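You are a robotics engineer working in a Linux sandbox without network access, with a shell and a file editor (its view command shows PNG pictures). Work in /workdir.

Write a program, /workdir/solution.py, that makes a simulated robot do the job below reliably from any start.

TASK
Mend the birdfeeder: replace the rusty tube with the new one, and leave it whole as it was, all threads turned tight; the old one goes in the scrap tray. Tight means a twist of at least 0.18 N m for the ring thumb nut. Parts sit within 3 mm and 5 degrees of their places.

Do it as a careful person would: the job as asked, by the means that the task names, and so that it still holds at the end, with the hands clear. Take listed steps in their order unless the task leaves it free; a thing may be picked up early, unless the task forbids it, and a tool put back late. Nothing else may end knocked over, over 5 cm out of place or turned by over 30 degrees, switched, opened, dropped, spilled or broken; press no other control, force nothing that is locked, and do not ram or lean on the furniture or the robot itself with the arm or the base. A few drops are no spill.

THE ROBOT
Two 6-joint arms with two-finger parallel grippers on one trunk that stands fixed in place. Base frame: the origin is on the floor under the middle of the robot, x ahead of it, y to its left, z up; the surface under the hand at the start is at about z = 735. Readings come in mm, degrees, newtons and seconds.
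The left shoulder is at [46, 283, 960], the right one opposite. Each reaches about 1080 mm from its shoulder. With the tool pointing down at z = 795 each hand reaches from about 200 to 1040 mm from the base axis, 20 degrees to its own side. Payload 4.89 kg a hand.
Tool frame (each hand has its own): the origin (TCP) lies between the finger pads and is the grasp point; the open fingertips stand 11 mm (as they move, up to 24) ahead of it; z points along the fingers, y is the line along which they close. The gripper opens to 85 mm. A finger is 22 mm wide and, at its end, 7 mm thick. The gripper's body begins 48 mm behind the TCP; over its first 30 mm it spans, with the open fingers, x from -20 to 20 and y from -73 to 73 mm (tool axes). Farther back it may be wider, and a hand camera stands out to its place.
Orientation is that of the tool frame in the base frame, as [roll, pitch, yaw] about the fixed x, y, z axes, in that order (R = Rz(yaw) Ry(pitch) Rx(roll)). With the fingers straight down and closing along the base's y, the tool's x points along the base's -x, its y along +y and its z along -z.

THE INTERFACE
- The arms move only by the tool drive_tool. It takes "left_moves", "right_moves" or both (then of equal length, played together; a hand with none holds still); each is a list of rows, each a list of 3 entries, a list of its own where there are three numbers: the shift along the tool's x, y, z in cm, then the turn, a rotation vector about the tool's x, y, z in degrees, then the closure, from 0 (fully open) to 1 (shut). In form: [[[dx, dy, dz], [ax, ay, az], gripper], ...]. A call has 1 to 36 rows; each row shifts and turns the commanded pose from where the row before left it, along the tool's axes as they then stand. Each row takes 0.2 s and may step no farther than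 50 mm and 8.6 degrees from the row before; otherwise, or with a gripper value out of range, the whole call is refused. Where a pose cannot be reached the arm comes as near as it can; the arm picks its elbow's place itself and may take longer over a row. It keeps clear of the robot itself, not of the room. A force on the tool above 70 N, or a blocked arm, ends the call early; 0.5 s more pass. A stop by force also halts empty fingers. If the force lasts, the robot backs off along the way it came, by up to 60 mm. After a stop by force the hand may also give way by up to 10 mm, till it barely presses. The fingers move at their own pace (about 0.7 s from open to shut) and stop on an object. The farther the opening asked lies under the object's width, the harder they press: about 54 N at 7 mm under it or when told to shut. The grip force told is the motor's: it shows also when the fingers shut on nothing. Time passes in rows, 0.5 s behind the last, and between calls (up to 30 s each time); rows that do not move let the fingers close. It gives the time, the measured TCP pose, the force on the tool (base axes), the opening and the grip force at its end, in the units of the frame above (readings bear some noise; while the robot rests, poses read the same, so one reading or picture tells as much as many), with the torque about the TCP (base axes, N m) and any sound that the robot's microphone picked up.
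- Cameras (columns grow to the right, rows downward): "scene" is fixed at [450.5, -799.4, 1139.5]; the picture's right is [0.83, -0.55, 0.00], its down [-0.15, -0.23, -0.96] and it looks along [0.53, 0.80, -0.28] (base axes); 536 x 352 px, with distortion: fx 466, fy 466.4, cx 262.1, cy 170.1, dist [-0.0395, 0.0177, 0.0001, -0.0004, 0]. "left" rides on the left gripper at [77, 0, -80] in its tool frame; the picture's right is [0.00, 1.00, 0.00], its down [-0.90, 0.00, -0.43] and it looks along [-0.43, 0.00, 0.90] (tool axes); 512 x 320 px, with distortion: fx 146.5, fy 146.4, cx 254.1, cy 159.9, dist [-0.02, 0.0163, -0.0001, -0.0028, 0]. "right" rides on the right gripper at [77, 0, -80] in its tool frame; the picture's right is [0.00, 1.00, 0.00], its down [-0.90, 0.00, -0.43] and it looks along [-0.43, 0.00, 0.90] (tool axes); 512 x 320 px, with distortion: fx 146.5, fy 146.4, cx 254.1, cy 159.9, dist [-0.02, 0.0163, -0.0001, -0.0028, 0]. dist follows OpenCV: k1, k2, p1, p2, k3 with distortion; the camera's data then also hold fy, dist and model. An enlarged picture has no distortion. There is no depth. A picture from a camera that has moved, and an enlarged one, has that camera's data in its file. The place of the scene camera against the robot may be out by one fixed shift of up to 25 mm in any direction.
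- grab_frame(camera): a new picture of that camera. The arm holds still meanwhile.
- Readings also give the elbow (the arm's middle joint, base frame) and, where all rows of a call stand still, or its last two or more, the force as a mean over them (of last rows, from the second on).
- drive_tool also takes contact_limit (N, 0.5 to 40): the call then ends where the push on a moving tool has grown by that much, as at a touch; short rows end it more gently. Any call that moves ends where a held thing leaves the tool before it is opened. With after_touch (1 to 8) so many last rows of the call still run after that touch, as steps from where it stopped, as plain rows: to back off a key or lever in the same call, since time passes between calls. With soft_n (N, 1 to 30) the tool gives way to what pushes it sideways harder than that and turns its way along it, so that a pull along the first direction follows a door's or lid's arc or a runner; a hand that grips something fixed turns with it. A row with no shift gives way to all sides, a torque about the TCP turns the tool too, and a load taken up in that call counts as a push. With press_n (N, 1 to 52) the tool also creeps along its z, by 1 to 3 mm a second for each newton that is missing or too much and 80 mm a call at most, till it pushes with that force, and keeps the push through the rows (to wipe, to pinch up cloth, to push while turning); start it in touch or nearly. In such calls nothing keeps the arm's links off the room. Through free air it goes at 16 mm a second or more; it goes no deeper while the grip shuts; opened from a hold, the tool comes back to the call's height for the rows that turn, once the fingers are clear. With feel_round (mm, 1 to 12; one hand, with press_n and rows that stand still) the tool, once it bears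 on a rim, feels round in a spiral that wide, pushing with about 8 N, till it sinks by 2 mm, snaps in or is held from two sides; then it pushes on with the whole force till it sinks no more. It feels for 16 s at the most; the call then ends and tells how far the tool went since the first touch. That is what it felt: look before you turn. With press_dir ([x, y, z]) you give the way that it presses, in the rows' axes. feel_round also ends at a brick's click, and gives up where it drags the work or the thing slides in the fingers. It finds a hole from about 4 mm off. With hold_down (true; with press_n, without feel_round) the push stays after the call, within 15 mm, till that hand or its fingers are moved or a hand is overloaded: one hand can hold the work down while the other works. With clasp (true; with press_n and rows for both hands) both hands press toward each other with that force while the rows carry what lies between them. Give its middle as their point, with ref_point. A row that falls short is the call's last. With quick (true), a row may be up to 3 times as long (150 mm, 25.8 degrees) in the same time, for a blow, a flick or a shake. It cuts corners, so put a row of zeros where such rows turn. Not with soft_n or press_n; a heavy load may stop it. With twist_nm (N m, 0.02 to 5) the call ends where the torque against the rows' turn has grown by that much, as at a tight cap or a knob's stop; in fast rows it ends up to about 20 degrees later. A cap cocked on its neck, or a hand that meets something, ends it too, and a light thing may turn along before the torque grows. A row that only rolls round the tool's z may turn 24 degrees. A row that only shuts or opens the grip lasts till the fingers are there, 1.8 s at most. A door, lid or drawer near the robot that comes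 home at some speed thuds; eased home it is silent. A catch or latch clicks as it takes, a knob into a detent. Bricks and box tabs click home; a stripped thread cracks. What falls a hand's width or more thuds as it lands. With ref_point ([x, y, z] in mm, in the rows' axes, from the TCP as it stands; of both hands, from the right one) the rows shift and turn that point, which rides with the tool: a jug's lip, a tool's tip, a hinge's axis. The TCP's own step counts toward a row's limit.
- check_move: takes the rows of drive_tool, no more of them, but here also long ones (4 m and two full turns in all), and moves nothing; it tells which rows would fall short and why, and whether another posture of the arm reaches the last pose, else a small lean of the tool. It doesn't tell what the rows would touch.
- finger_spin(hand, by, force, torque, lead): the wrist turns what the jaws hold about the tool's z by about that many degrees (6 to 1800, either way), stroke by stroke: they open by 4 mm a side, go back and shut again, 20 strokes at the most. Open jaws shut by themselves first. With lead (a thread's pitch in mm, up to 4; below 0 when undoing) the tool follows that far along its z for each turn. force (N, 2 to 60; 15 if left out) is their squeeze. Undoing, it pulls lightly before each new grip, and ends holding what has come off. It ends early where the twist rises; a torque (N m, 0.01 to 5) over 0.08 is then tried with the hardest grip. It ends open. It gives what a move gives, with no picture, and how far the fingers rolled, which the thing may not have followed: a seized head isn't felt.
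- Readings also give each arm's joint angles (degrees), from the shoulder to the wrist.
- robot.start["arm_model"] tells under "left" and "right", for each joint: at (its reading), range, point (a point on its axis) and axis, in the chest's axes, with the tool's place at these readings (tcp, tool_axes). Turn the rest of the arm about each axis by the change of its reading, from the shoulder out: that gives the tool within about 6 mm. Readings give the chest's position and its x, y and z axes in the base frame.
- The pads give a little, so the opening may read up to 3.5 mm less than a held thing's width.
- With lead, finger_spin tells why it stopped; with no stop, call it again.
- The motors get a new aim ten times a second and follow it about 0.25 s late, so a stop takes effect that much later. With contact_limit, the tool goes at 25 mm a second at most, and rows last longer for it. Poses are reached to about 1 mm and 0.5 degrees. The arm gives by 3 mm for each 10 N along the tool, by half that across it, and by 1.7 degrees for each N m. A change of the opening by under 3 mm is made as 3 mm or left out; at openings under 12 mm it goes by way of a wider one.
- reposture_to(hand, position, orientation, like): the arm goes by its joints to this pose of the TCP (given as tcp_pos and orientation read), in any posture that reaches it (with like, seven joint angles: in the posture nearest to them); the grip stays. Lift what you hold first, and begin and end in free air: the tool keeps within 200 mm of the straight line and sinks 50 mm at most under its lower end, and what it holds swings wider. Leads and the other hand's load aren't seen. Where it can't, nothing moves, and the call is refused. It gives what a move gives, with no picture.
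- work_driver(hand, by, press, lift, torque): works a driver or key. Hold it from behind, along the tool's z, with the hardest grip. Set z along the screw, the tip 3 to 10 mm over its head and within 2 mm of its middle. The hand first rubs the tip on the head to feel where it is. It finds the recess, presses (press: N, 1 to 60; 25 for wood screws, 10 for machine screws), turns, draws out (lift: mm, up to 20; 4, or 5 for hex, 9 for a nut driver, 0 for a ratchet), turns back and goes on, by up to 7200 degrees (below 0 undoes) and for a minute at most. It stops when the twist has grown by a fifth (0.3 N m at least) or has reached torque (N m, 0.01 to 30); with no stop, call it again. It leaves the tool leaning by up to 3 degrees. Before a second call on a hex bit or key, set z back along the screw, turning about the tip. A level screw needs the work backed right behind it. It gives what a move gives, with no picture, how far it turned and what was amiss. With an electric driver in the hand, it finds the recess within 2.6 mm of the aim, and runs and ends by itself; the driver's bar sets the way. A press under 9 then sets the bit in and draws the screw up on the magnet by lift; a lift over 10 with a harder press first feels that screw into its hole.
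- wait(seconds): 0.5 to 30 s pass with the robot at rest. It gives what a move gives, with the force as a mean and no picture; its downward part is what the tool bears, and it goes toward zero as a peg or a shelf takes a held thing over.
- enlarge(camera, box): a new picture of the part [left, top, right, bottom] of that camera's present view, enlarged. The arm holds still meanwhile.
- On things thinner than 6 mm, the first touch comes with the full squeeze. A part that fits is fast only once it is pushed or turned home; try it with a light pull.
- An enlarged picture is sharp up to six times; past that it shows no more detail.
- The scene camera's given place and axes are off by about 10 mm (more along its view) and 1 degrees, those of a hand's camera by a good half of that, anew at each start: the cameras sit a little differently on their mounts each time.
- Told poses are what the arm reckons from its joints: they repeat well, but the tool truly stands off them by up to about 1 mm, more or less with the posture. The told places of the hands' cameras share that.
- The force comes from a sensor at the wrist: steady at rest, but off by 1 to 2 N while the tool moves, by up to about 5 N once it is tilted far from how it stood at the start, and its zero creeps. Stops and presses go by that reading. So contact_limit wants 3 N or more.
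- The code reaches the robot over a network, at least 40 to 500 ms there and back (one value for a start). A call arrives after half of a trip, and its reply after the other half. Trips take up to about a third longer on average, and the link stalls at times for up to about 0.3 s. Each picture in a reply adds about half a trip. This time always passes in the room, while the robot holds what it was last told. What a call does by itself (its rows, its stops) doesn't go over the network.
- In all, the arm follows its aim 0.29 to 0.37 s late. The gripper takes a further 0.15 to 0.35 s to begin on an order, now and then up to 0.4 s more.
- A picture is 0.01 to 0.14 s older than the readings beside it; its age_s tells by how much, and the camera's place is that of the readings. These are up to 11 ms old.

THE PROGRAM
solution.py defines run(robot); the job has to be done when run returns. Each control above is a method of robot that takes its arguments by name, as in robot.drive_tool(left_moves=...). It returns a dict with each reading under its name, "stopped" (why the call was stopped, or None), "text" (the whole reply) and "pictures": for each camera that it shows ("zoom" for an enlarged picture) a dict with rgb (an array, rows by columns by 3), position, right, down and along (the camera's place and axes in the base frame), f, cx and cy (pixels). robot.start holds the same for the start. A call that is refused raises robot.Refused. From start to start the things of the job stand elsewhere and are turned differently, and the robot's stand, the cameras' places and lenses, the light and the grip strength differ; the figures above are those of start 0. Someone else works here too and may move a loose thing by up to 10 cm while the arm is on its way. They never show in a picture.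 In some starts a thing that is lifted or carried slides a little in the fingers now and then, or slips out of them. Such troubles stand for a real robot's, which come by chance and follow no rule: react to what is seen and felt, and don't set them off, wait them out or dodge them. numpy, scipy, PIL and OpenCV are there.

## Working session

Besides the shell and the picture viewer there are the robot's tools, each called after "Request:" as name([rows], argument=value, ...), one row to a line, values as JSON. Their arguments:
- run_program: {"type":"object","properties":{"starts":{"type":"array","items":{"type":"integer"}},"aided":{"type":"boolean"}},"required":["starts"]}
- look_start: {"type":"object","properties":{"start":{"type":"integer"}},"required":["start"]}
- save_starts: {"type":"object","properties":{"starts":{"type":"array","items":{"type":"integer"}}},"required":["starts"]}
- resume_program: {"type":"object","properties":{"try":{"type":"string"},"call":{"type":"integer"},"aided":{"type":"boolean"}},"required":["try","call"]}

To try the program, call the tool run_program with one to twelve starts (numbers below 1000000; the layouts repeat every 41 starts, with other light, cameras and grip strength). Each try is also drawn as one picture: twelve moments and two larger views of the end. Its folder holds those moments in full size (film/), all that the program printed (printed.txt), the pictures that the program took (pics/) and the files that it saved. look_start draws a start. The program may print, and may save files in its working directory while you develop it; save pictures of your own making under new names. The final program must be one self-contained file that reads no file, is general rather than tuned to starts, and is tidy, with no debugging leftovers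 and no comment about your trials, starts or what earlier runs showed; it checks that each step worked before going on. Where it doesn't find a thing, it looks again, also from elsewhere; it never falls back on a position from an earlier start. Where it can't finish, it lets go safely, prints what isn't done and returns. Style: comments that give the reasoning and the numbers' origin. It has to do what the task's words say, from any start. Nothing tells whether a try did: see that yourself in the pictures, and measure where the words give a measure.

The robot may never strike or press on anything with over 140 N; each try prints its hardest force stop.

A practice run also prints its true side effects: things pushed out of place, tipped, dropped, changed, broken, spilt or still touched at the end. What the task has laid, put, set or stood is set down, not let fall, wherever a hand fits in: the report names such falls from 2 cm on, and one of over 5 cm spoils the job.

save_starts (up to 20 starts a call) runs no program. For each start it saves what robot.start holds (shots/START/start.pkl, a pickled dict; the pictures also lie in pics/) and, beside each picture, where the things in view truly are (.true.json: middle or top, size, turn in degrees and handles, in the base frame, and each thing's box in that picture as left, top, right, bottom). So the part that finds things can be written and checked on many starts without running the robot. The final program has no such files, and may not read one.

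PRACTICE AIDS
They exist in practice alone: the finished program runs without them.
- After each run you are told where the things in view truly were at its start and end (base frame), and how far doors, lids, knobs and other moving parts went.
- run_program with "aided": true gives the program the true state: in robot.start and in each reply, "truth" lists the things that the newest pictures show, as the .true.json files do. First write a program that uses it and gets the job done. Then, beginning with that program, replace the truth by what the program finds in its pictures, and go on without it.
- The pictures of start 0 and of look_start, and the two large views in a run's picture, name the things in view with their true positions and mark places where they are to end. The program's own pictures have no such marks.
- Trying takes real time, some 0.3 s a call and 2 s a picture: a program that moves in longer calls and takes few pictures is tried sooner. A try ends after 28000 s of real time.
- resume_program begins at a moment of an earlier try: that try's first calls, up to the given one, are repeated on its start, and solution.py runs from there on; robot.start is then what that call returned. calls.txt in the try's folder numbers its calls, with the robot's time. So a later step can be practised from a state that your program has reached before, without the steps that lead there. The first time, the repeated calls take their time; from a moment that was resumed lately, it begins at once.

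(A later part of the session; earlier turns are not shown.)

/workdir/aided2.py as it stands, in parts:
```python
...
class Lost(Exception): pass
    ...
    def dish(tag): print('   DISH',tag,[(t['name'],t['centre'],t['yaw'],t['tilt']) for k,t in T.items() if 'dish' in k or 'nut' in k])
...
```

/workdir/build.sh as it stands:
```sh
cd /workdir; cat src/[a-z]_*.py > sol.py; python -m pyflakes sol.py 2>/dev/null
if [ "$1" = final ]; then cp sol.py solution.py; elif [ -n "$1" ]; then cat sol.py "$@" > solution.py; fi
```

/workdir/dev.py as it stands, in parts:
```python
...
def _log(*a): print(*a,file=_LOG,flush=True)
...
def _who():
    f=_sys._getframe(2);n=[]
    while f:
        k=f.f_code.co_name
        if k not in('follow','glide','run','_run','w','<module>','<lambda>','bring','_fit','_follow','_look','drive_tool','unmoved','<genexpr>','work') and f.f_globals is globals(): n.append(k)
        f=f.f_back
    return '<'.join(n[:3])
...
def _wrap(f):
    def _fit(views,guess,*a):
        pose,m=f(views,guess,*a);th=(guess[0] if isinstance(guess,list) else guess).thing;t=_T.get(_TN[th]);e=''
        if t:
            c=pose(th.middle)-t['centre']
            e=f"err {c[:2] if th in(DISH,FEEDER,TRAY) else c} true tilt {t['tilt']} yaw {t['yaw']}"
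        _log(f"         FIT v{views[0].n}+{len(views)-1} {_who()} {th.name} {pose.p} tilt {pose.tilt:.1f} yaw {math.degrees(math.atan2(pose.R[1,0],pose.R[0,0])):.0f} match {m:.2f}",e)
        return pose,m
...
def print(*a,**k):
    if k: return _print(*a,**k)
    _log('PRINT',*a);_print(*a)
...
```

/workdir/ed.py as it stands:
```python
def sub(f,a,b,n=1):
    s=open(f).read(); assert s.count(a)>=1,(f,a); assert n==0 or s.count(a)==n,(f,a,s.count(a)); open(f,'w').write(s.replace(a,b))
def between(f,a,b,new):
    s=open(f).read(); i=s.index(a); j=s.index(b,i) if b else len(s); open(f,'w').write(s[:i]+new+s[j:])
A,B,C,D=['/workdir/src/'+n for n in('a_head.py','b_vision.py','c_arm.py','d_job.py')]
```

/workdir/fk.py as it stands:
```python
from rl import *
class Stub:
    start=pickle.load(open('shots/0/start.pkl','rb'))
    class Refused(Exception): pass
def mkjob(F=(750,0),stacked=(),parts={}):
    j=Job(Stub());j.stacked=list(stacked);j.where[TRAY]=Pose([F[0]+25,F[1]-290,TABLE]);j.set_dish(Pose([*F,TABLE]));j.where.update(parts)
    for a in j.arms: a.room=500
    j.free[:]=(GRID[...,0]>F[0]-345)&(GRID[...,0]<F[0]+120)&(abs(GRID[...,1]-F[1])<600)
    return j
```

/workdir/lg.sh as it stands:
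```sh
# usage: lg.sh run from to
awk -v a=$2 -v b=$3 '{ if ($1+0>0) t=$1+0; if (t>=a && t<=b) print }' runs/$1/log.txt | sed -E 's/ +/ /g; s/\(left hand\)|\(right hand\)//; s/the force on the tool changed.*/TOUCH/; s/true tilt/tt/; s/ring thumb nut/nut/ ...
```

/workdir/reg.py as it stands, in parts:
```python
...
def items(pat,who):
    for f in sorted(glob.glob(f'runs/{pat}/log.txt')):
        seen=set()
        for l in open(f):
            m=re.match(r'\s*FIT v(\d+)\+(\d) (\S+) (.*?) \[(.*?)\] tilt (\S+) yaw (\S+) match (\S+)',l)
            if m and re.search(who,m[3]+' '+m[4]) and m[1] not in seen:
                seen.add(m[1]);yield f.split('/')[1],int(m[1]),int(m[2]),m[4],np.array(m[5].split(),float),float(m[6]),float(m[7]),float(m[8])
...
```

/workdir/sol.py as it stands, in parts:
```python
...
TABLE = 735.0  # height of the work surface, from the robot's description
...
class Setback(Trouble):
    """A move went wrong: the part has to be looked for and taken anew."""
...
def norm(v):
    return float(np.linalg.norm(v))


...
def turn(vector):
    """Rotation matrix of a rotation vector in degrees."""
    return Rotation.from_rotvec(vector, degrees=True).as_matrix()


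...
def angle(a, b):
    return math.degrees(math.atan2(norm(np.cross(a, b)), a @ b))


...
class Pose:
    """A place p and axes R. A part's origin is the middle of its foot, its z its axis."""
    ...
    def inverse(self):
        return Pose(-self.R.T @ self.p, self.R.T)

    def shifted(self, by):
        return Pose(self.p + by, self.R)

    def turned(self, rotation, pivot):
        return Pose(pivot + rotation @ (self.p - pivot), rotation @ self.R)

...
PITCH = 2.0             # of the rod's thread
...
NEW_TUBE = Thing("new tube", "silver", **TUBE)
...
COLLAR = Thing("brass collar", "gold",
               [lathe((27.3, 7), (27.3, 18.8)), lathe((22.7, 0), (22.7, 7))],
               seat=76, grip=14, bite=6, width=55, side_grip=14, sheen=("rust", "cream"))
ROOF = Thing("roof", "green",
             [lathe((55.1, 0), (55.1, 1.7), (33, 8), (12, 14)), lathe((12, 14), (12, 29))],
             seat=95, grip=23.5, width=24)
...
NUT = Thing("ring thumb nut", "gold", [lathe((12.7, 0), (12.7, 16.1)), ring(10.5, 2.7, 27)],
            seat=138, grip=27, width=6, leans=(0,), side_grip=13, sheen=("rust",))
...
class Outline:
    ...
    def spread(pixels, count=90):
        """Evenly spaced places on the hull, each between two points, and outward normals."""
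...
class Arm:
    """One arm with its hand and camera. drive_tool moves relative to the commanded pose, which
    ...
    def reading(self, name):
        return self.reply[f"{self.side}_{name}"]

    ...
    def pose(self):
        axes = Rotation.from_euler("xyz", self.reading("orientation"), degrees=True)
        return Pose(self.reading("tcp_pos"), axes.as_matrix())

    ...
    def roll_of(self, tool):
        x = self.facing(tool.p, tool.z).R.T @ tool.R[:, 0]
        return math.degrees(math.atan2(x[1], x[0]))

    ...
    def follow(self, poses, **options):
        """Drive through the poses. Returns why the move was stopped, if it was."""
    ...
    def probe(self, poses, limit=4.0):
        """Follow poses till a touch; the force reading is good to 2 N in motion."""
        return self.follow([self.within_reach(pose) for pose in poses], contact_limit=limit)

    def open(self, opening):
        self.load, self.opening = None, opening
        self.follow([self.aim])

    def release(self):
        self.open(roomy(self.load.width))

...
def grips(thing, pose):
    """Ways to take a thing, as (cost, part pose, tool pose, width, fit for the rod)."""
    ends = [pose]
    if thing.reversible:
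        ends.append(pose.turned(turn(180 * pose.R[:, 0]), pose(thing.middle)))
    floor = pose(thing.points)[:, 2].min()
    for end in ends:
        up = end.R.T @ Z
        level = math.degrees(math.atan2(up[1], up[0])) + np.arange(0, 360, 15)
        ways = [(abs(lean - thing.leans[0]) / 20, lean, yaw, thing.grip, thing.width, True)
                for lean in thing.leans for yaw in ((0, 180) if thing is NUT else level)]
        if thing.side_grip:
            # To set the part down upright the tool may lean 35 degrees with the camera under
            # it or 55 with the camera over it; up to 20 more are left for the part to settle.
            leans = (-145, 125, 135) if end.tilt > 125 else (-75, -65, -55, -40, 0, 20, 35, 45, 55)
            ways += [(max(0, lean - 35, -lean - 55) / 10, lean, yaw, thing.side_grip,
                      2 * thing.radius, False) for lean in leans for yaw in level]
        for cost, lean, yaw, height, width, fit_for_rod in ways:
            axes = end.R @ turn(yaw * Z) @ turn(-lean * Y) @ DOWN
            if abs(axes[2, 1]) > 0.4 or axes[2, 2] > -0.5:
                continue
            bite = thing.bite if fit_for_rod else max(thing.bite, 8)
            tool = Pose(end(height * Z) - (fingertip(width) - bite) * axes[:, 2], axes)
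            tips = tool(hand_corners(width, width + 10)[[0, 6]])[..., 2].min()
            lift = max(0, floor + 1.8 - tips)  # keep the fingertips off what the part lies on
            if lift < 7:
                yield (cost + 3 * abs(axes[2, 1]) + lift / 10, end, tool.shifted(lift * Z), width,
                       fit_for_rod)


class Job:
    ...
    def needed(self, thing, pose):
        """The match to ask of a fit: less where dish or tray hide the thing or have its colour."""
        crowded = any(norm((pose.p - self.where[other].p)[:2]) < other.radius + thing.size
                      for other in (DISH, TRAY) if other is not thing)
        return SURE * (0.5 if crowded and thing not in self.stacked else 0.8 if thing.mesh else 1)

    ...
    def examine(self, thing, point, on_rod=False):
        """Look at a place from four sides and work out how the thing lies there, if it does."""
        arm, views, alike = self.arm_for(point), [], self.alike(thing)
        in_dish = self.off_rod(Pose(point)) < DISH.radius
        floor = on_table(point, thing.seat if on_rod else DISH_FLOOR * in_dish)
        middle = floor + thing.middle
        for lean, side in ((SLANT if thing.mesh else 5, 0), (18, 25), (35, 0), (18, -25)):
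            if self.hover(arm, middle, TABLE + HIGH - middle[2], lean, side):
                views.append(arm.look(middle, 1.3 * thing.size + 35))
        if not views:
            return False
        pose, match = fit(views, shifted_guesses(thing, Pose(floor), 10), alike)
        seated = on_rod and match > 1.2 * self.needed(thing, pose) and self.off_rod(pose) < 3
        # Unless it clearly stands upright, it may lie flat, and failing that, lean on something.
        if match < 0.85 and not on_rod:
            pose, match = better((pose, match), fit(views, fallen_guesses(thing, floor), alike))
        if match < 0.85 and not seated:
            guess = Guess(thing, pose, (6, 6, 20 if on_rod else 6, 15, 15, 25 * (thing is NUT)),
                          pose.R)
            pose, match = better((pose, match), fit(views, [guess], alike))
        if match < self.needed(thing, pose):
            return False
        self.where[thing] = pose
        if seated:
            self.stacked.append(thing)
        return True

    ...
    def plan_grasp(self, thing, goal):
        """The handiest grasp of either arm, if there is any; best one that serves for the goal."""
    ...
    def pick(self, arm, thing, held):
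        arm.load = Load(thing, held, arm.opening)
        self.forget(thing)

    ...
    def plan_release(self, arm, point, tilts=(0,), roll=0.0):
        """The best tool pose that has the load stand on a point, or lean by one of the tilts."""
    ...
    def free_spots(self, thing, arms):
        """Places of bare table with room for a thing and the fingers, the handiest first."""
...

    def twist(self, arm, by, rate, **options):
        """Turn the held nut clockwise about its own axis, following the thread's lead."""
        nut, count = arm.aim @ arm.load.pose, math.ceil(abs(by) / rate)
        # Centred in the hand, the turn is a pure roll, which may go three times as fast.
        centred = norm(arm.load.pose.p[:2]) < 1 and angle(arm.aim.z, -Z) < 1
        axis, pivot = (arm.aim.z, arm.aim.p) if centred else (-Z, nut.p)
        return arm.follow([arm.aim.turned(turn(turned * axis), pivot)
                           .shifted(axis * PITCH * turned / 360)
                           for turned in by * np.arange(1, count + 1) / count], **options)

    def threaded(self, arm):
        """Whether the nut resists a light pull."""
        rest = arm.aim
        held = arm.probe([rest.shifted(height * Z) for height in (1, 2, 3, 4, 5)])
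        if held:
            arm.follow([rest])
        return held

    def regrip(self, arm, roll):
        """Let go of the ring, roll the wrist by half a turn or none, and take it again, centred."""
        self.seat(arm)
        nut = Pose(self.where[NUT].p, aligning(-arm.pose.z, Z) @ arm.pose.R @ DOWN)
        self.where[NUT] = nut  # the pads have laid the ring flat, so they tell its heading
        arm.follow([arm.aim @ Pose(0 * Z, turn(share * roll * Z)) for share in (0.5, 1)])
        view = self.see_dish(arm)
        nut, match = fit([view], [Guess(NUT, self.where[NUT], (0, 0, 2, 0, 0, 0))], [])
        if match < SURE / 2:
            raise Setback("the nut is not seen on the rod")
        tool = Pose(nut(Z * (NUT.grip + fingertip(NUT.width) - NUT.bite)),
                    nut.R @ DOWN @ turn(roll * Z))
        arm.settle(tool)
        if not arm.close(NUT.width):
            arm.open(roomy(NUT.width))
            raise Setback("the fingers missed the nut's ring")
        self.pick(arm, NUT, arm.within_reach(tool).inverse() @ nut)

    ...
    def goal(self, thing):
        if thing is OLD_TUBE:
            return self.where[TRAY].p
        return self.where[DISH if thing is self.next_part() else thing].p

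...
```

```bash
cd /workdir; cat > dd.py <<'E'
import sys,glob,pickle,numpy as np
for run in sorted(glob.glob(f'runs/{sys.argv[1]}')):
    last=None;out=[]
    for f in sorted(glob.glob(run+'/v*.pkl')):
        d=pickle.load(open(f,'rb'));t=d['truth'].get('birdfeeder dish')
        if not t: continue
        c=(*t['centre'][:2],t['yaw'])
        if last is None: first=c
        elif c!=last: out.append(f"v{f[-7:-4]} {d['who'].split('<')[-1][:7]} ({c[0]-first[0]:.0f},{c[1]-first[1]:.0f},{c[2]-first[2]:.0f})")
        last=c
    print(run[5:],first,*out)
E
python dd.py '015*'; sh lg.sh 015_start31 150 260 | grep -v FIT
```

```text
015_start0 (850.0, 0.0, -90.0) v032 unscrew (0,-1,0)
015_start1 (850.0, 100.0, -90.0)
015_start10 (800.0, -50.0, -90.0) v103 screw_o (-1,0,0) v109 tighten (-1,0,-1)
015_start11 (700.0, 150.0, -90.0)
015_start12 (750.0, 50.0, -90.0)
015_start17 (750.0, 150.0, -90.0)
015_start25 (800.0, 0.0, -90.0)
015_start3 (750.0, 100.0, -90.0) v035 unscrew (1,0,0)
015_start31 (850.0, -50.0, -90.0) v031 unscrew (0,-1,0) v032 unscrew (-1,-1,-1) v033 unscrew (-1,-1,0) v034 unscrew (-1,0,0) v035 unscrew (-2,-1,0) v037 unscrew (-2,-1,-1) v181 screw_o (-3,-2,-1) v182 screw_o (-2,-2,-1) v183 screw_o (-3,-2,-1) v184 screw_o (-2,-3,-2) v186 screw_o (-2,-4,-2) v187 screw_o (-2,-4,-3) v188 tighten (-3,-5,-4) v189 tighten (-3,-6,-5)
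015_start37 (850.0, -50.0, -90.0) v036 unscrew (0,-1,0) v037 unscrew (1,-1,0) v039 unscrew (1,0,0)
015_start5 (800.0, 150.0, -90.0) v035 unscrew (0,-1,0) v036 unscrew (-1,0,0) v038 unscrew (-1,-1,0) v039 unscrew (-1,0,0) v159 screw_o (-1,-1,0) v160 screw_o (-1,-1,-1)
015_start8 (850.0, 0.0, -90.0) v036 unscrew (-1,0,0) v037 park (-1,-1,0) v108 screw_o (-1,-2,-1) v110 screw_o (-1,-3,-2) v114 tighten (-2,-5,-4)
 151.6 r close<regrip<unscrew n1 [847.5 -49.8 917.3] [-179.9 0.3 176.3] F [1.2 2.2 0.8] Mz 0.01 w 6.0 49.7 j 20.0 
 154.1 r twist<unscrew<take n8 [849.1 -50.6 919. ] [-179.8 -0.4 -3.5] F [7.6 1.4 1.1] Mz -0.02 w 6.0 49.9 j -160.2 
 155.5 r probe<threaded<unscrew n5 [849.4 -50.5 918.8] [-179.9 -0.3 -3.3] F [6.6 1.2 -1. ] Mz -0.02 w 6.0 49.9 j -160.5 row 3 : TOUCH
 156.7 r threaded<unscrew<take n1 [848.6 -50.7 919.4] [179.9 -0.6 -3.6] F [8. 0.4 -0.7] Mz -0.02 w 6.0 49.7 j -160.1 
 158.9 r open<release<seat n1 [847.7 -50.8 919.1] [180. -0.5 -3.6] F [0.6 0.7 -0.3] Mz -0.01 w 40.0 0.0 j -160.1 
 161.4 r regrip<unscrew<take n8 [845.7 -50.5 918.8] [-179.6 -0.2 176.1] F [0.4 -0.1 -0.2] Mz -0.01 w 40.0 0.1 j 20.3 
 162.9 r move<settle<regrip n1 [845.7 -50.5 918.8] [-179.6 -0.2 176.2] F [0.1 -0.2 -0.2] Mz -0.02 w 40.0 0.0 j 20.2 
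 164.1 r move<settle<regrip n1 [847.7 -50.7 918.8] [179.9 0.3 176.2] F [0.1 -0.2 -0.2] Mz 0.01 w 40.0 0.1 j 20.1 
 166.0 r close<regrip<unscrew n1 [847.7 -50.4 918.9] [179.8 0.3 176.2] F [0.8 2.7 -0.1] Mz 0.03 w 6.0 49.8 j 20.0 
 168.6 r twist<unscrew<take n8 [848.9 -50.8 920.6] [-179.7 -0.3 -3.7] F [6.7 1.7 0.4] Mz -0.03 w 6.0 49.7 j -160.1 
 170.2 r probe<threaded<unscrew n5 [849. -50.6 920.5] [-179.6 -0.2 -3.1] F [6.3 1.9 0.4] Mz -0.02 w 6.0 49.6 j -160.7 row 5 : TOUCH
 171.3 r threaded<unscrew<take n1 [848.6 -50.5 920.6] [-179.8 -0.4 -4.1] F [7. 2.5 -0.1] Mz 0.01 w 6.0 49.9 j -159.6 
 173.5 r open<release<seat n1 [848.2 -50.3 920.4] [-179.9 -0.2 -3.9] F [0.1 -0.1 0.2] Mz 0.0 w 40.0 0.0 j -159.8 
 176.1 r regrip<unscrew<take n8 [846.4 -51. 920.3] [-179.6 -0.1 175.5] F [0.1 -0.6 0.2] Mz -0.01 w 40.0 0.1 j 20.9 
 177.7 r move<settle<regrip n1 [846.4 -51. 920.3] [-179.6 -0.1 175.5] F [0.6 -0.5 0.4] Mz -0.01 w 40.0 0.0 j 20.8 
 178.8 r move<settle<regrip n1 [846.3 -50.3 920.2] [179.9 -0.1 176. ] F [0.5 -0.6 -0.4] Mz -0.01 w 40.0 0.0 j 20.3 
 179.9 r move<settle<regrip n1 [846.4 -50.4 920.3] [179.9 0. 176. ] F [0.3 -0.1 -0.1] Mz 0.0 w 40.0 0.0 j 20.3 
 181.9 r close<regrip<unscrew n1 [847.1 -50. 919.8] [179.9 0. 176. ] F [1.2 -0.2 0.1] Mz 0.0 w 6.0 49.5 j 20.3 
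 184.4 r twist<unscrew<take n8 [849.2 -50.3 921.2] [-179.9 -0.4 -3.7] F [8.4 0.8 -0.2] Mz -0.03 w 6.0 49.8 j -160.0 
 186.2 r probe<threaded<unscrew n5 [849.6 -50.1 921.1] [-179.9 -0.3 -3.2] F [6.9 1.1 -1.9] Mz -0.02 w 6.0 49.4 j -160.6 row 5 : TOUCH
 187.3 r threaded<unscrew<take n1 [847.7 -50.2 921.6] [-179.7 -0.9 -3.8] F [9.4 0.3 -0.1] Mz 0.02 w 6.0 49.6 j -159.9 
 190.0 r open<release<seat n1 [848.6 -49.9 921.6] [-179.8 -0.7 -3.5] F [0.7 -0.1 -0.1] Mz -0.01 w 40.0 0.1 j -160.2 
 192.6 r regrip<unscrew<take n8 [844.5 -49.9 921.1] [180. -0.2 175.9] F [0.8 -0.5 -0.1] Mz 0.0 w 40.0 0.2 j 20.5 
 194.1 r move<settle<regrip n1 [844.5 -49.8 921.2] [180. -0.2 175.9] F [0.7 -0.2 0.1] Mz 0.0 w 40.0 0.0 j 20.5 
 195.3 r move<settle<regrip n1 [847.1 -50.4 920.8] [-180. -0.2 176.4] F [1. -0.1 0.4] Mz 0.01 w 40.0 0.1 j 19.9 
 197.0 r close<regrip<unscrew n1 [846.8 -49.6 920.9] [-180. -0.2 176.4] F [0.5 0.2 0.3] Mz 0.01 w 6.0 50.3 j 19.9 
 199.6 r twist<unscrew<take n8 [849.4 -50.1 921.9] [-179.9 -0.4 -3.4] F [7.2 0.4 0.3] Mz -0.02 w 6.0 49.5 j -160.3 
 201.4 r probe<threaded<unscrew n5 [849.6 -49.9 921.8] [-179.9 -0.4 -2.9] F [5.7 1. 0.2] Mz -0.03 w 6.0 49.9 j -160.8 row 5 : TOUCH
 202.6 r threaded<unscrew<take n1 [848.3 -50.3 922.2] [179.9 -0.5 -4.1] F [9.8 0. 0.7] Mz -0.02 w 6.0 49.4 j -159.5 
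 205.0 r open<release<seat n1 [848.7 -50. 921.7] [179.9 -0.2 -3.7] F [0.4 -0.5 0.3] Mz 0.0 w 40.0 0.0 j -160.0 
 207.5 r regrip<unscrew<take n8 [844.6 -50. 922.2] [-179.9 -0.5 175.7] F [0.5 -0.1 0.4] Mz -0.01 w 40.0 0.1 j 20.6 
 209.1 r move<settle<regrip n1 [844.6 -50. 922.1] [-179.9 -0.5 175.8] F [0.2 -0.3 0.7] Mz 0.0 w 40.0 0.1 j 20.6 
 210.2 r move<settle<regrip n1 [846.2 -50.2 922.2] [-179.9 0. 176.2] F [0.1 -0.4 -0.1] Mz 0.0 w 40.0 0.1 j 20.1 
 211.9 r close<regrip<unscrew n1 [846.3 -49.8 922.1] [-180. 0. 176.3] F [0.9 1.5 0. ] Mz 0.0 w 6.0 49.9 j 20.1 
 214.6 r twist<unscrew<take n8 [848.6 -50.4 923.6] [-179.8 -0.4 -3.9] F [7.5 0.6 0.4] Mz -0.03 w 6.0 49.6 j -159.9 
 216.2 r probe<threaded<unscrew n5 [849.1 -50.1 923.3] [-179.9 -0.3 -3.5] F [5.8 0.8 -2.1] Mz -0.03 w 6.0 49.5 j -160.2 row 5 : TOUCH
 217.4 r threaded<unscrew<take n1 [847.5 -50.3 923.9] [-180. -0.7 -3.7] F [8.1 -0.1 -0.6] Mz -0.03 w 6.0 49.7 j -159.9 
 220.0 r open<release<seat n1 [848.1 -50. 923.8] [-180. -0.6 -3.4] F [0.4 -0.5 0. ] Mz 0.0 w 40.0 0.1 j -160.3 
 222.5 r regrip<unscrew<take n8 [844.1 -50.3 923.6] [180. -0.4 176.2] F [0.2 -0.9 0.1] Mz 0.0 w 40.0 0.0 j 20.2 
 224.1 r move<settle<regrip n1 [844.1 -50.5 923.6] [180. -0.4 176.2] F [-0.1 -0.7 0.2] Mz 0.0 w 40.0 0.1 j 20.1 
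 225.2 r move<settle<regrip n1 [846. -50.6 922.4] [-179.9 0.1 176.8] F [0.9 -0.3 -0.2] Mz 0.01 w 40.0 0.0 j 19.6 
 227.2 r close<regrip<unscrew n1 [845.9 -50.1 923.1] [180. 0.1 176.8] F [0.9 2.7 0.4] Mz 0.01 w 6.0 49.7 j 19.6 
 229.9 r twist<unscrew<take n8 [848.5 -50.6 924.8] [-179.9 -0.5 -3.4] F [8.1 0.5 0.9] Mz -0.05 w 6.0 49.7 j -160.3 
 231.6 r probe<threaded<unscrew n5 [848.6 -50.5 924.7] [-179.9 -0.4 -3.1] F [6.4 1.4 -0.5] Mz -0.05 w 6.0 49.8 j -160.6 row 5 : TOUCH
 232.7 r threaded<unscrew<take n1 [846.9 -50.9 925.2] [179.9 -0.8 -3.8] F [9.7 0.1 0.4] Mz -0.03 w 6.0 50.1 j -159.8 
 235.4 r open<release<seat n1 [847.6 -50.8 925.6] [180. -0.7 -3.5] F [-0.6 -0.2 0.3] Mz -0.01 w 40.0 0.0 j -160.2 
 238.0 r regrip<unscrew<take n8 [843.7 -50.2 924.1] [-179.8 -0.1 175.8] F [0.4 -0.2 0.2] Mz -0.01 w 40.0 0.1 j 20.6 
 239.5 r move<settle<regrip n1 [843.6 -51.1 924.3] [-179.8 -0.1 175.8] F [0.3 -0.1 0.3] Mz 0.0 w 40.0 0.1 j 20.5 
 240.7 r move<settle<regrip n1 [846.1 -51.4 923.2] [-179.8 -0.1 176.6] F [-0.4 -0.5 -0.3] Mz -0.01 w 40.0 0.0 j 19.6 
 242.4 r close<regrip<unscrew n1 [846.2 -50.8 923.3] [-179.9 -0.1 176.7] F [0.4 1.5 0.1] Mz -0.01 w 6.0 50.2 j 19.6 
 244.9 r twist<unscrew<take n8 [848.4 -50.9 924.3] [-179.9 -0.5 -3.4] F [6.8 0.8 0.3] Mz -0.01 w 6.0 49.9 j -160.3 
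 246.9 r probe<threaded<unscrew n5 [846.5 -51.2 929.3] [-180. 0. -3.6] F [0.1 0.1 -1. ] Mz 0.0 w 6.0 49.7 j -160.2 
 248.0 r move<rise<take n1 [846.5 -50.9 935.9] [-180. 0. -3.6] F [0.6 -0.1 -1. ] Mz -0.03 w 6.0 49.5 j -160.1 
 253.7 r travel<set_down<park n23 [682.3 -54. 937.1] [-180. 0. -159.7] F [0.6 -0.3 -0.8] Mz 0.0 w 6.0 50.1 j -0.6 
 255.2 r move<set_down<park n3 [682.3 -53.9 858. ] [180. 0. -160.1] F [1. 0.6 -0.2] Mz 0.01 w 6.0 49.8 j -0.1 
 256.9 r move<set_down<park n1 [682.2 -55. 858.8] [180. 0. -160.1] F [1.1 0.2 -0.8] Mz 0.01 w 6.0 49.5 j -0.2 
```

```bash
cd /workdir; sh lg.sh 015_start31 728 800; grep -h "see_dish" runs/015_start31/log.txt | awk '{print $3}' | sort | uniq -c; grep "see_dish" runs/015_start31/log.txt | sed -E 's/.*FIT (v[0-9]+).*(see_dish[^ ]*).*err (\[.*\]).*/\1 \3/' | tr '\n' ' '
```

```text
 728.7 r open<release<seat n1 [846.3 -51. 869.9] [-180. -0.1 -164.5] F [0.6 -0.6 -0.1] Mz 0.02 w 46.0 0.1 j 0.8 
 730.2 r move<withdraw<put_on n3 [846.1 -50.9 914.8] [-180. -0.1 -164.5] F [0.3 -0.8 0.3] Mz -0.02 w 46.0 0.0 j 0.8 
 FIT v167+0 see_dish<check_seat<put_on dish [846. -51.2 735. ] tilt 0.0 yaw 0 match 0.62 err [-2. -0.2] tt 0 yaw -91.0
 FIT v168+0 check_seat<put_on roof [846.1 -51. 830.8] tilt 0.0 yaw 0 match 0.48 err [-1.9 0. 1.3] tt 0 yaw -91.0
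 733.1 r travel<take n5 [718.7 -125.9 914.9] [179.9 0.4 -167.1] F [1.1 -0.8 0.3] Mz 0.0 w 42.8 0.1 j 0.4 
 FIT v169+0 see<take bead [718.9 -126.2 735. ] tilt 0.0 yaw 0 match 1.00 err [-1.1 0.8 0. ] tt 0 yaw -90.0
 735.2 r move<take n4 [718.8 -126.3 780.1] [-180. 0. -167.] F [0.5 -1.4 1. ] Mz 0.01 w 42.8 0.1 j 0.3 
 FIT v170+0 see<take bead [718.5 -126.2 735. ] tilt 0.0 yaw 0 match 1.00 err [-1.5 0.8 0. ] tt 0 yaw -90.0
 736.8 r move<settle<take n1 [718.2 -126. 780.3] [-180. 0.1 -167. ] F [0.5 -1.1 1.5] Mz 0.02 w 42.8 0.1 j 0.4 
 738.5 r probe<take n4 [718.4 -125.9 760.2] [-180. 0. -167.] F [0.2 -0.6 0.7] Mz 0.0 w 42.8 0.1 j 0.4 
 FIT v171+0 see<take bead [718.5 -126.5 735. ] tilt 0.0 yaw 0 match 1.00 err [-1.5 0.5 0. ] tt 0 yaw -90.0
 740.7 r close<take n1 [718.4 -125.9 760.3] [-180. 0. -167.] F [0.7 -0.7 0.5] Mz 0.0 w 22.1 50.9 j 0.4 
 743.8 r move<rise<take n11 [718.3 -125.7 918.7] [-180. 0. -167.] F [0.5 -0.6 -0.1] Mz 0.0 w 22.1 50.8 j 0.4 
 745.8 r travel<put_on n5 [845.7 -51.2 918.8] [-180. 0. -167.] F [0. -1.3 0.4] Mz 0.01 w 22.1 50.9 j 3.3 
 FIT v172+0 see_dish<centre<put_on dish [846.1 -51.2 735. ] tilt 0.0 yaw 0 match 0.67 err [-1.9 -0.2] tt 0 yaw -91.0
 FIT v173+0 see_load<centre<put_on bead [844.9 -51.6 894.3] tilt 0.0 yaw 0 match 0.98 err [-2.1 0.4 1.3] tt 0 yaw -90.0
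 FIT v173+0 see_load<centre<put_on bead [845.4 -51.5 894. ] tilt 1.9 yaw -0 match 1.00 err [-1.8 0.5 1. ] tt 0 yaw -90.0
 747.8 r move<settle<centre n1 [846.7 -50.5 918. ] [-180. 0. -167.] F [0.7 -0.4 0.8] Mz 0.02 w 22.1 50.9 j 3.3 
 750.4 r probe<lower<put_on n20 [847.1 -50.7 905.5] [-180. 0. -167.] F [0.3 -1.2 0.5] Mz 0.0 w 22.1 50.6 j 3.3 row 9 : TOUCH
 756.5 r put_on n1 [845.3 -51.7 884.3] [179.9 0.8 -167. ] F [1.4 0.1 1.6] Mz 0.0 w 22.1 50.0 j 3.2 row 1 : it sank and bears again, or is held from two sides; the commanded pos the right too
 758.3 r open<release<seat n1 [845.3 -51.7 884.3] [179.9 0.8 -167. ] F [-0.5 -0.5 0.5] Mz 0.0 w 44.4 0.0 j 3.2 
 759.8 r move<withdraw<put_on n3 [845.1 -52.5 929.4] [179.9 0.8 -167. ] F [1.1 -0.8 -0.2] Mz 0.0 w 44.4 0.0 j 3.2 
 FIT v174+0 see_dish<check_seat<put_on dish [846.2 -51.3 735. ] tilt 0.0 yaw 0 match 0.63 err [-1.8 -0.3] tt 0 yaw -91.0
 FIT v175+0 check_seat<put_on bead [845.1 -51.6 860.3] tilt 0.0 yaw 0 match 1.00 err [-1.9 0.4 1.3] tt 0 yaw -90.0
 762.7 r travel<take n5 [681.3 -54.3 916.4] [179.9 0.1 -161.4] F [1. -0.5 0.3] Mz 0.0 w 40.4 0.0 j 1.1 
 FIT v176+0 see<take nut [681.4 -53.7 735. ] tilt 0.0 yaw -162 match 0.94 err [-1.6 0.3 0.1] tt 0 yaw -160.0
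 764.9 r move<take n4 [681.3 -53.5 808.2] [179.8 -0.3 -161.8] F [0.9 -1.4 0.2] Mz 0.01 w 40.4 0.0 j 1.6 
 FIT v177+0 see<take nut [681.3 -54. 735. ] tilt 0.0 yaw -162 match 0.83 err [-1.7 0. 0.1] tt 0 yaw -160.0
 766.4 r move<settle<take n1 [681.5 -53.6 808.4] [179.8 -0.2 -161.9] F [0.2 -1.3 0.3] Mz 0.01 w 40.4 0.0 j 1.6 
 767.6 r move<settle<take n1 [681.2 -53.6 807.3] [-179.9 0.2 -161.9] F [1. -0.7 0.2] Mz 0.01 w 40.4 0.0 j 1.7 
 769.7 r probe<take n6 [681.2 -53.7 777.7] [-179.9 0.2 -161.9] F [0. -0.5 0.8] Mz 0.01 w 40.4 0.2 j 1.7 
 FIT v178+0 see<take nut [681.5 -53.7 735. ] tilt 0.0 yaw -163 match 0.75 err [-1.5 0.3 0.1] tt 0 yaw -160.0
 772.1 r close<take n1 [681.1 -53.6 777.8] [-180. 0.2 -161.9] F [-0.1 -0.1 0.7] Mz 0.02 w 6.0 49.7 j 1.7 
 775.2 r move<rise<take n11 [680.7 -53.8 935.9] [-179.9 0.2 -161.9] F [-0.1 0. -0.5] Mz -0.01 w 6.0 49.5 j 1.7 
 779.4 r travel<put_on n16 [846.6 -51. 936.9] [179.8 0.1 -59.2] F [0.2 -1.1 -0.2] Mz -0.01 w 6.0 50.0 j -104.6 
 FIT v179+0 see_dish<centre<put_on dish [846.4 -51.2 735. ] tilt 0.0 yaw 0 match 0.65 err [-1.6 -0.2] tt 0 yaw -91.0
 FIT v180+0 see_load<centre<put_on nut [844.8 -50. 893.1] tilt 0.2 yaw -60 match 0.86 err [-1.2 1. -0.8] tt 0 yaw -59.0
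 FIT v180+0 see_load<centre<put_on nut [845.3 -50.9 895.6] tilt 3.2 yaw -60 match 0.93 err [-0. -0.8 1.7] tt 0 yaw -59.0
 781.6 r move<settle<centre n1 [848.2 -52.5 937.3] [179.8 0.1 -59.2] F [0.4 -0.8 -0.1] Mz -0.01 w 6.0 49.6 j -104.7 
 784.1 r probe<lower<put_on n10 [848.3 -52.4 923.6] [179.8 0.1 -59.2] F [0.5 -0.5 1. ] Mz 0.0 w 6.0 49.4 j -104.7 row 9 : TOUCH
 794.3 r twist<screw_on<put_on n36 [848. -50.4 922.3] [179.7 0. 36.1] F [4.1 -2.3 -5.2] Mz 0.04 w 6.0 49.3 j 160.2 
 796.0 r probe<threaded<screw_on n5 [847.8 -50.6 922.4] [179.7 -0.1 35.8] F [5.6 -0.1 -2.5] Mz 0.03 w 6.0 49.9 j 160.5 row 5 : TOUCH
 797.5 r threaded<screw_on<put_on n1 [848. -50.5 922.3] [179.7 0. 36.1] F [4.6 -5.4 -1.8] Mz -0.02 w 6.0 49.3 j 160.3 
 799.7 r open<release<seat n1 [848.1 -50.7 922.3] [179.7 0. 36. ] F [1.3 -0.5 0.9] Mz 0.0 w 40.0 0.1 j 160.3 
      7 see_dish<centre<put_on
      5 see_dish<check_seat<put_on
      7 see_dish<regrip<screw_on
      2 see_dish<regrip<tighten
      8 see_dish<regrip<unscrew
     11 see_dish<take
v24 [-1.7  0.3] v26 [-1.3  0. ] v28 [-1.4 -0. ] v30 [-1.9  0.2] v31 [-2.2  0.7] v32 [-1.3  0.2] v33 [-1.8  0.8] v34 [-1.9  0.1] v35 [-1.2  0.7] v36 [-1.6  0.6] v37 [-1.8 -0.1] v40 [-1.7 -0.2] v41 [-2.  -0.2] v44 [-1.7 -0.1] v45 [-2.  -0.3] v48 [-1.8 -0.4] v49 [-2.  -0.3] v58 [-2.1 -0.4] v59 [-2.7 -0.5] v66 [-2.  -0.4] v68 [-1.7 -0.6] v70 [-2.2 -0.8] v72 [-2.2 -0.7] v158 [-1.9 -0.3] v160 [-1.9 -0.2] v165 [-2.  -0.3] v167 [-2.  -0.2] v172 [-1.9 -0.2] v174 [-1.8 -0.3] v179 [-1.6 -0.2] v181 [-1.2  0.1] v182 [-2.2  0. ] v183 [-1.1 -0.3] v184 [-2.1  0.6] v185 [-1.9  0.1] v186 [-2.2  0.7] v187 [-2.   0.1] v188 [-1.4  0.5] v189 [-1.6  0.5] v190 [-1.7  0.2] 
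```

```bash
cd /workdir; python - <<'E'
from ed import *
between(D,'    def twist(self','    def regrip(','''    def twist(self, arm, by, rate, **options):
        """Turn the held nut clockwise about its own axis, following the thread's lead. Returns
        why the turn was stopped, if it was."""
        # Centred in the hand, the turn is a pure roll, which may go three times as fast.
        centred = norm(arm.load.pose.p[:2]) < 1 and angle(arm.aim.z, -Z) < 1
        legs = math.ceil(abs(by) / 65)
        for _ in range(legs):
            # The nut is never quite centred, and a pull of 7 N drags the dish. So before each
            # leg the hand gives way sideways, as far as that pull bends it (0.3 mm a newton).
            pull = np.multiply(arm.reading("wrist_force"), (1, 1, 0))
            start = arm.aim.shifted(0.3 * pull * (norm(pull) > 2))
            axis, pivot = (start.z, start.p) if centred else (-Z, start(arm.load.pose.p))
            angles = np.linspace(0, by / legs, math.ceil(abs(by) / legs / rate) + 1)
            stopped = arm.follow([start.turned(turn(a * axis), pivot)
                                  .shifted(axis * PITCH * a / 360) for a in angles], **options)
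            if stopped:
                return stopped
        return None

    @staticmethod
    def threaded(arm):
        """Whether the nut resists a light pull."""
        return arm.probe([arm.aim.shifted(height * Z) for height in (1, 2, 3, 4, 5)])

''')
sub(D,'''            leans = (-145, 125, 135) if end.tilt > 125 else (-75, -65, -55, -40, 0, 20, 35, 45, 55)
            ways += [(max(0, lean - 35, -lean - 55) / 10, lean, yaw, thing.side_grip,
                      2 * thing.radius, False) for lean in leans for yaw in level]
''','''            leans, height = (-75, -65, -55, -40, 0, 20, 35, 45, 55), thing.side_grip
            if end.tilt > 125:  # upside down, it takes two grips with a rest on its edge between
                leans, height = (-145, -135, 125, 135), thing.height / 2
            ways += [(max(0, lean - 35, -lean - 55) / 10, lean, yaw, height, 2 * thing.radius, False)
                     for lean in leans for yaw in level]
''')
sub(D,'''        if match < self.needed(thing, pose):
            return False
        self.where[thing] = pose
        if seated:''','''        if match < self.needed(thing, pose) or pose(thing.points)[:, 2].min() < TABLE - 5:
            return False
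        self.where[thing] = pose
        if seated:''')
E
sh build.sh; cat > t.py <<'E'
from fk import *
import time
for F,c in [((851,-50),(672.8,-2.1)),((700,150),(560,200)),((750,50),(600,-100)),((850,100),(820,260))]:
    j=mkjob(F,[NEW_TUBE],{COLLAR:Pose([*c,753.8],turn(180*X)),NUT:Pose([714,41,735]),ROOF:Pose([622,-197,735])})
    for step in range(3):
        t=time.time();g=j.plan_grasp(COLLAR,j.goal(COLLAR))
        if not g: print('none');break
        a=g.arm;print(F,step,a.side,g.tool.p,'lean',round(angle(g.tool.z,-Z)),'roll',round(a.roll_of(g.tool)),g.final,f'{time.time()-t:.1f}s',end=' -> ')
        if g.final: print();break
        a.opening=g.width;j.pick(a,COLLAR,g.tool.inverse()@g.part)
        inv=angle(a.load.pose.z,-Z)>110
        for k,spot in zip(range(4),j.free_spots(COLLAR,j.arms)):
            tool=j.plan_release(a,spot,(90,) if inv else (0,10,20))
            if tool: break
        if not tool: print('no release');break
        p=tool@a.load.pose;print(spot,'lean',round(angle(tool.z,-Z)),'tilt',round(p.tilt),'low',round(p(COLLAR.points)[:,2].min()-TABLE,1));a.load=None
        j.where[COLLAR]=p if p.tilt>45 else Pose([*p.p[:2],TABLE])
E
python t.py
```

```text
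(851, -50) 0 right [666.8  -5.5 759.8] lean 35 roll -6 False 0.1s -> [682. -54. 735.] lean 55 tilt 90 low 0.0
(851, -50) 1 left [682.  -33.1 772.1] lean 35 roll 71 False 0.0s -> [682. -54. 735.] lean 55 tilt 0 low 0.0
(851, -50) 2 right [682.  -54.  762.9] lean 0 roll 5 True 0.1s -> 
(700, 150) 0 left [553.4 201.8 759.8] lean 35 roll 6 False 0.1s -> [538. 186. 735.] lean 55 tilt 90 low 0.0
(700, 150) 1 left [550.  203.1 772.1] lean 35 roll 134 False 0.0s -> [538. 186. 735.] lean 55 tilt 0 low 0.0
(700, 150) 2 left [538.  186.  762.9] lean 0 roll 3 True 0.0s -> 
(750, 50) 0 left [594.  -96.6 759.8] lean 35 roll -4 False 0.1s -> [586.  30. 735.] lean 55 tilt 90 low 0.0
(750, 50) 1 left [599.4  46.  772.1] lean 35 roll 123 False 0.0s -> [586.  30. 735.] lean 55 tilt 0 low 0.0
(750, 50) 2 right [586.   30.  762.9] lean 0 roll -1 True 0.1s -> 
(850, 100) 0 left [813.1 260.  759.8] lean 35 roll -2 False 0.1s -> [682. 138. 735.] lean 55 tilt 90 low 0.0
(850, 100) 1 right [685.6 117.4 772.1] lean 35 roll -76 False 0.0s -> [682. 138. 735.] lean 55 tilt 0 low 0.0
(850, 100) 2 left [682.  138.  762.9] lean 0 roll 2 True 0.0s -> 
```

```bash
cd /workdir; python - <<'E'
s=open('dev.py').read()
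s=s.replace("""        pose,m=f(views,guess,*a);""","""        _t0=_time.process_time();pose,m=f(views,guess,*a);_F[0]+=1
        _pk.dump(dict(views=[v.n for v in views],thing=guess[0].thing.name,guesses=[(g.pose.p,g.pose.R,g.spread.sum(0),g.axes) for g in guess],alike=[np.float32(x) for x in a[0]],pose=(pose.p,pose.R),m=m,who=_who(),cpu=_time.process_time()-_t0),open(f'f{_F[0]:03d}.pkl','wb'))
        """)
s=s.replace("_N=[0]","_N=[0];_F=[0]\nimport time as _time").replace('f"         FIT v{views[0].n}+{len(views)-1} {_who()}','f"         FIT v{views[0].n}+{len(views)-1} {_who()}').replace('match {m:.2f}",e)','match {m:.2f}",e,f"#{_F[0]}")')
open('dev.py','w').write(s)
E
cat > mkinj.py <<'E'
# usage: mkinj.py start:THING:phase:mm ...   drop THING once it is mm from where that carry began (negative: from its end)
import sys,pickle
T={}
for a in sys.argv[1:]:
    s,th,ph,mm=a.split(':');st=pickle.load(open(f'shots/{s}/start.pkl','rb'))
    T.setdefault(tuple(round(x) for x in (*st['left_tcp_pos'],*st['right_tcp_pos'])),[]).append((th,ph,float(mm)))
open('inj.py','w').write(f'''
_INJ={T!r}
_follow0=Arm.follow;_todo=[]
def _follow(self,poses,**o):
    who=_who()
    for c in list(_todo):
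        if self.load and self.load.thing is globals()[c[0]] and who.startswith('travel<'+c[1]) and len(poses)>1:
            _todo.remove(c);a,b=self.aim,poses[-1];L=norm(b.p-a.p);want=min(max((c[2] if c[2]>=0 else L+c[2])/L,.01),1)*len(poses)
            k=int(want);part=poses[:k]
            if k<len(poses):
                q=part[-1] if part else a;part.append(Pose(q.p+(want-k)*(poses[k].p-q.p),poses[k].R))
            _follow0(self,part);_log('PRINT INJECT',c,self.pose.p)
            name=self.load.thing.name;self.release();raise Setback(f"the {{name}} slipped from the fingers")
    return _follow0(self,poses,**o)
Arm.follow=_follow
_run1=run
def run(robot):
    key=np.array([*robot.start['left_tcp_pos'],*robot.start['right_tcp_pos']])
    for k,v in _INJ.items():
        if abs(key-k).max()<1.2: _todo.extend(v)
    _run1(robot)
''')
print(len(T))
E
ls shots | sort -n | tr '\n' ' '; python mkinj.py 2:ROOF:set_down:25 4:BEAD:set_down:30 4:OLD_TUBE:scrap:140 6:NUT:put_on:-25 6:ROOF:put_on:-110 7:COLLAR:put_on:-45 9:NEW_TUBE:put_on:-40 9:BEAD:put_on:-15 13:OLD_TUBE:scrap:45 13:COLLAR:set_down:20; sh build.sh dev.py inj.py; python -c "import solution"
```

```text
0 1 2 3 4 5 6 7 8 9 10 11 12 13 14 15 16 17 18 19 20 21 22 23 24 25 26 27 28 29 30 31 32 33 34 35 36 37 38 39 6
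```

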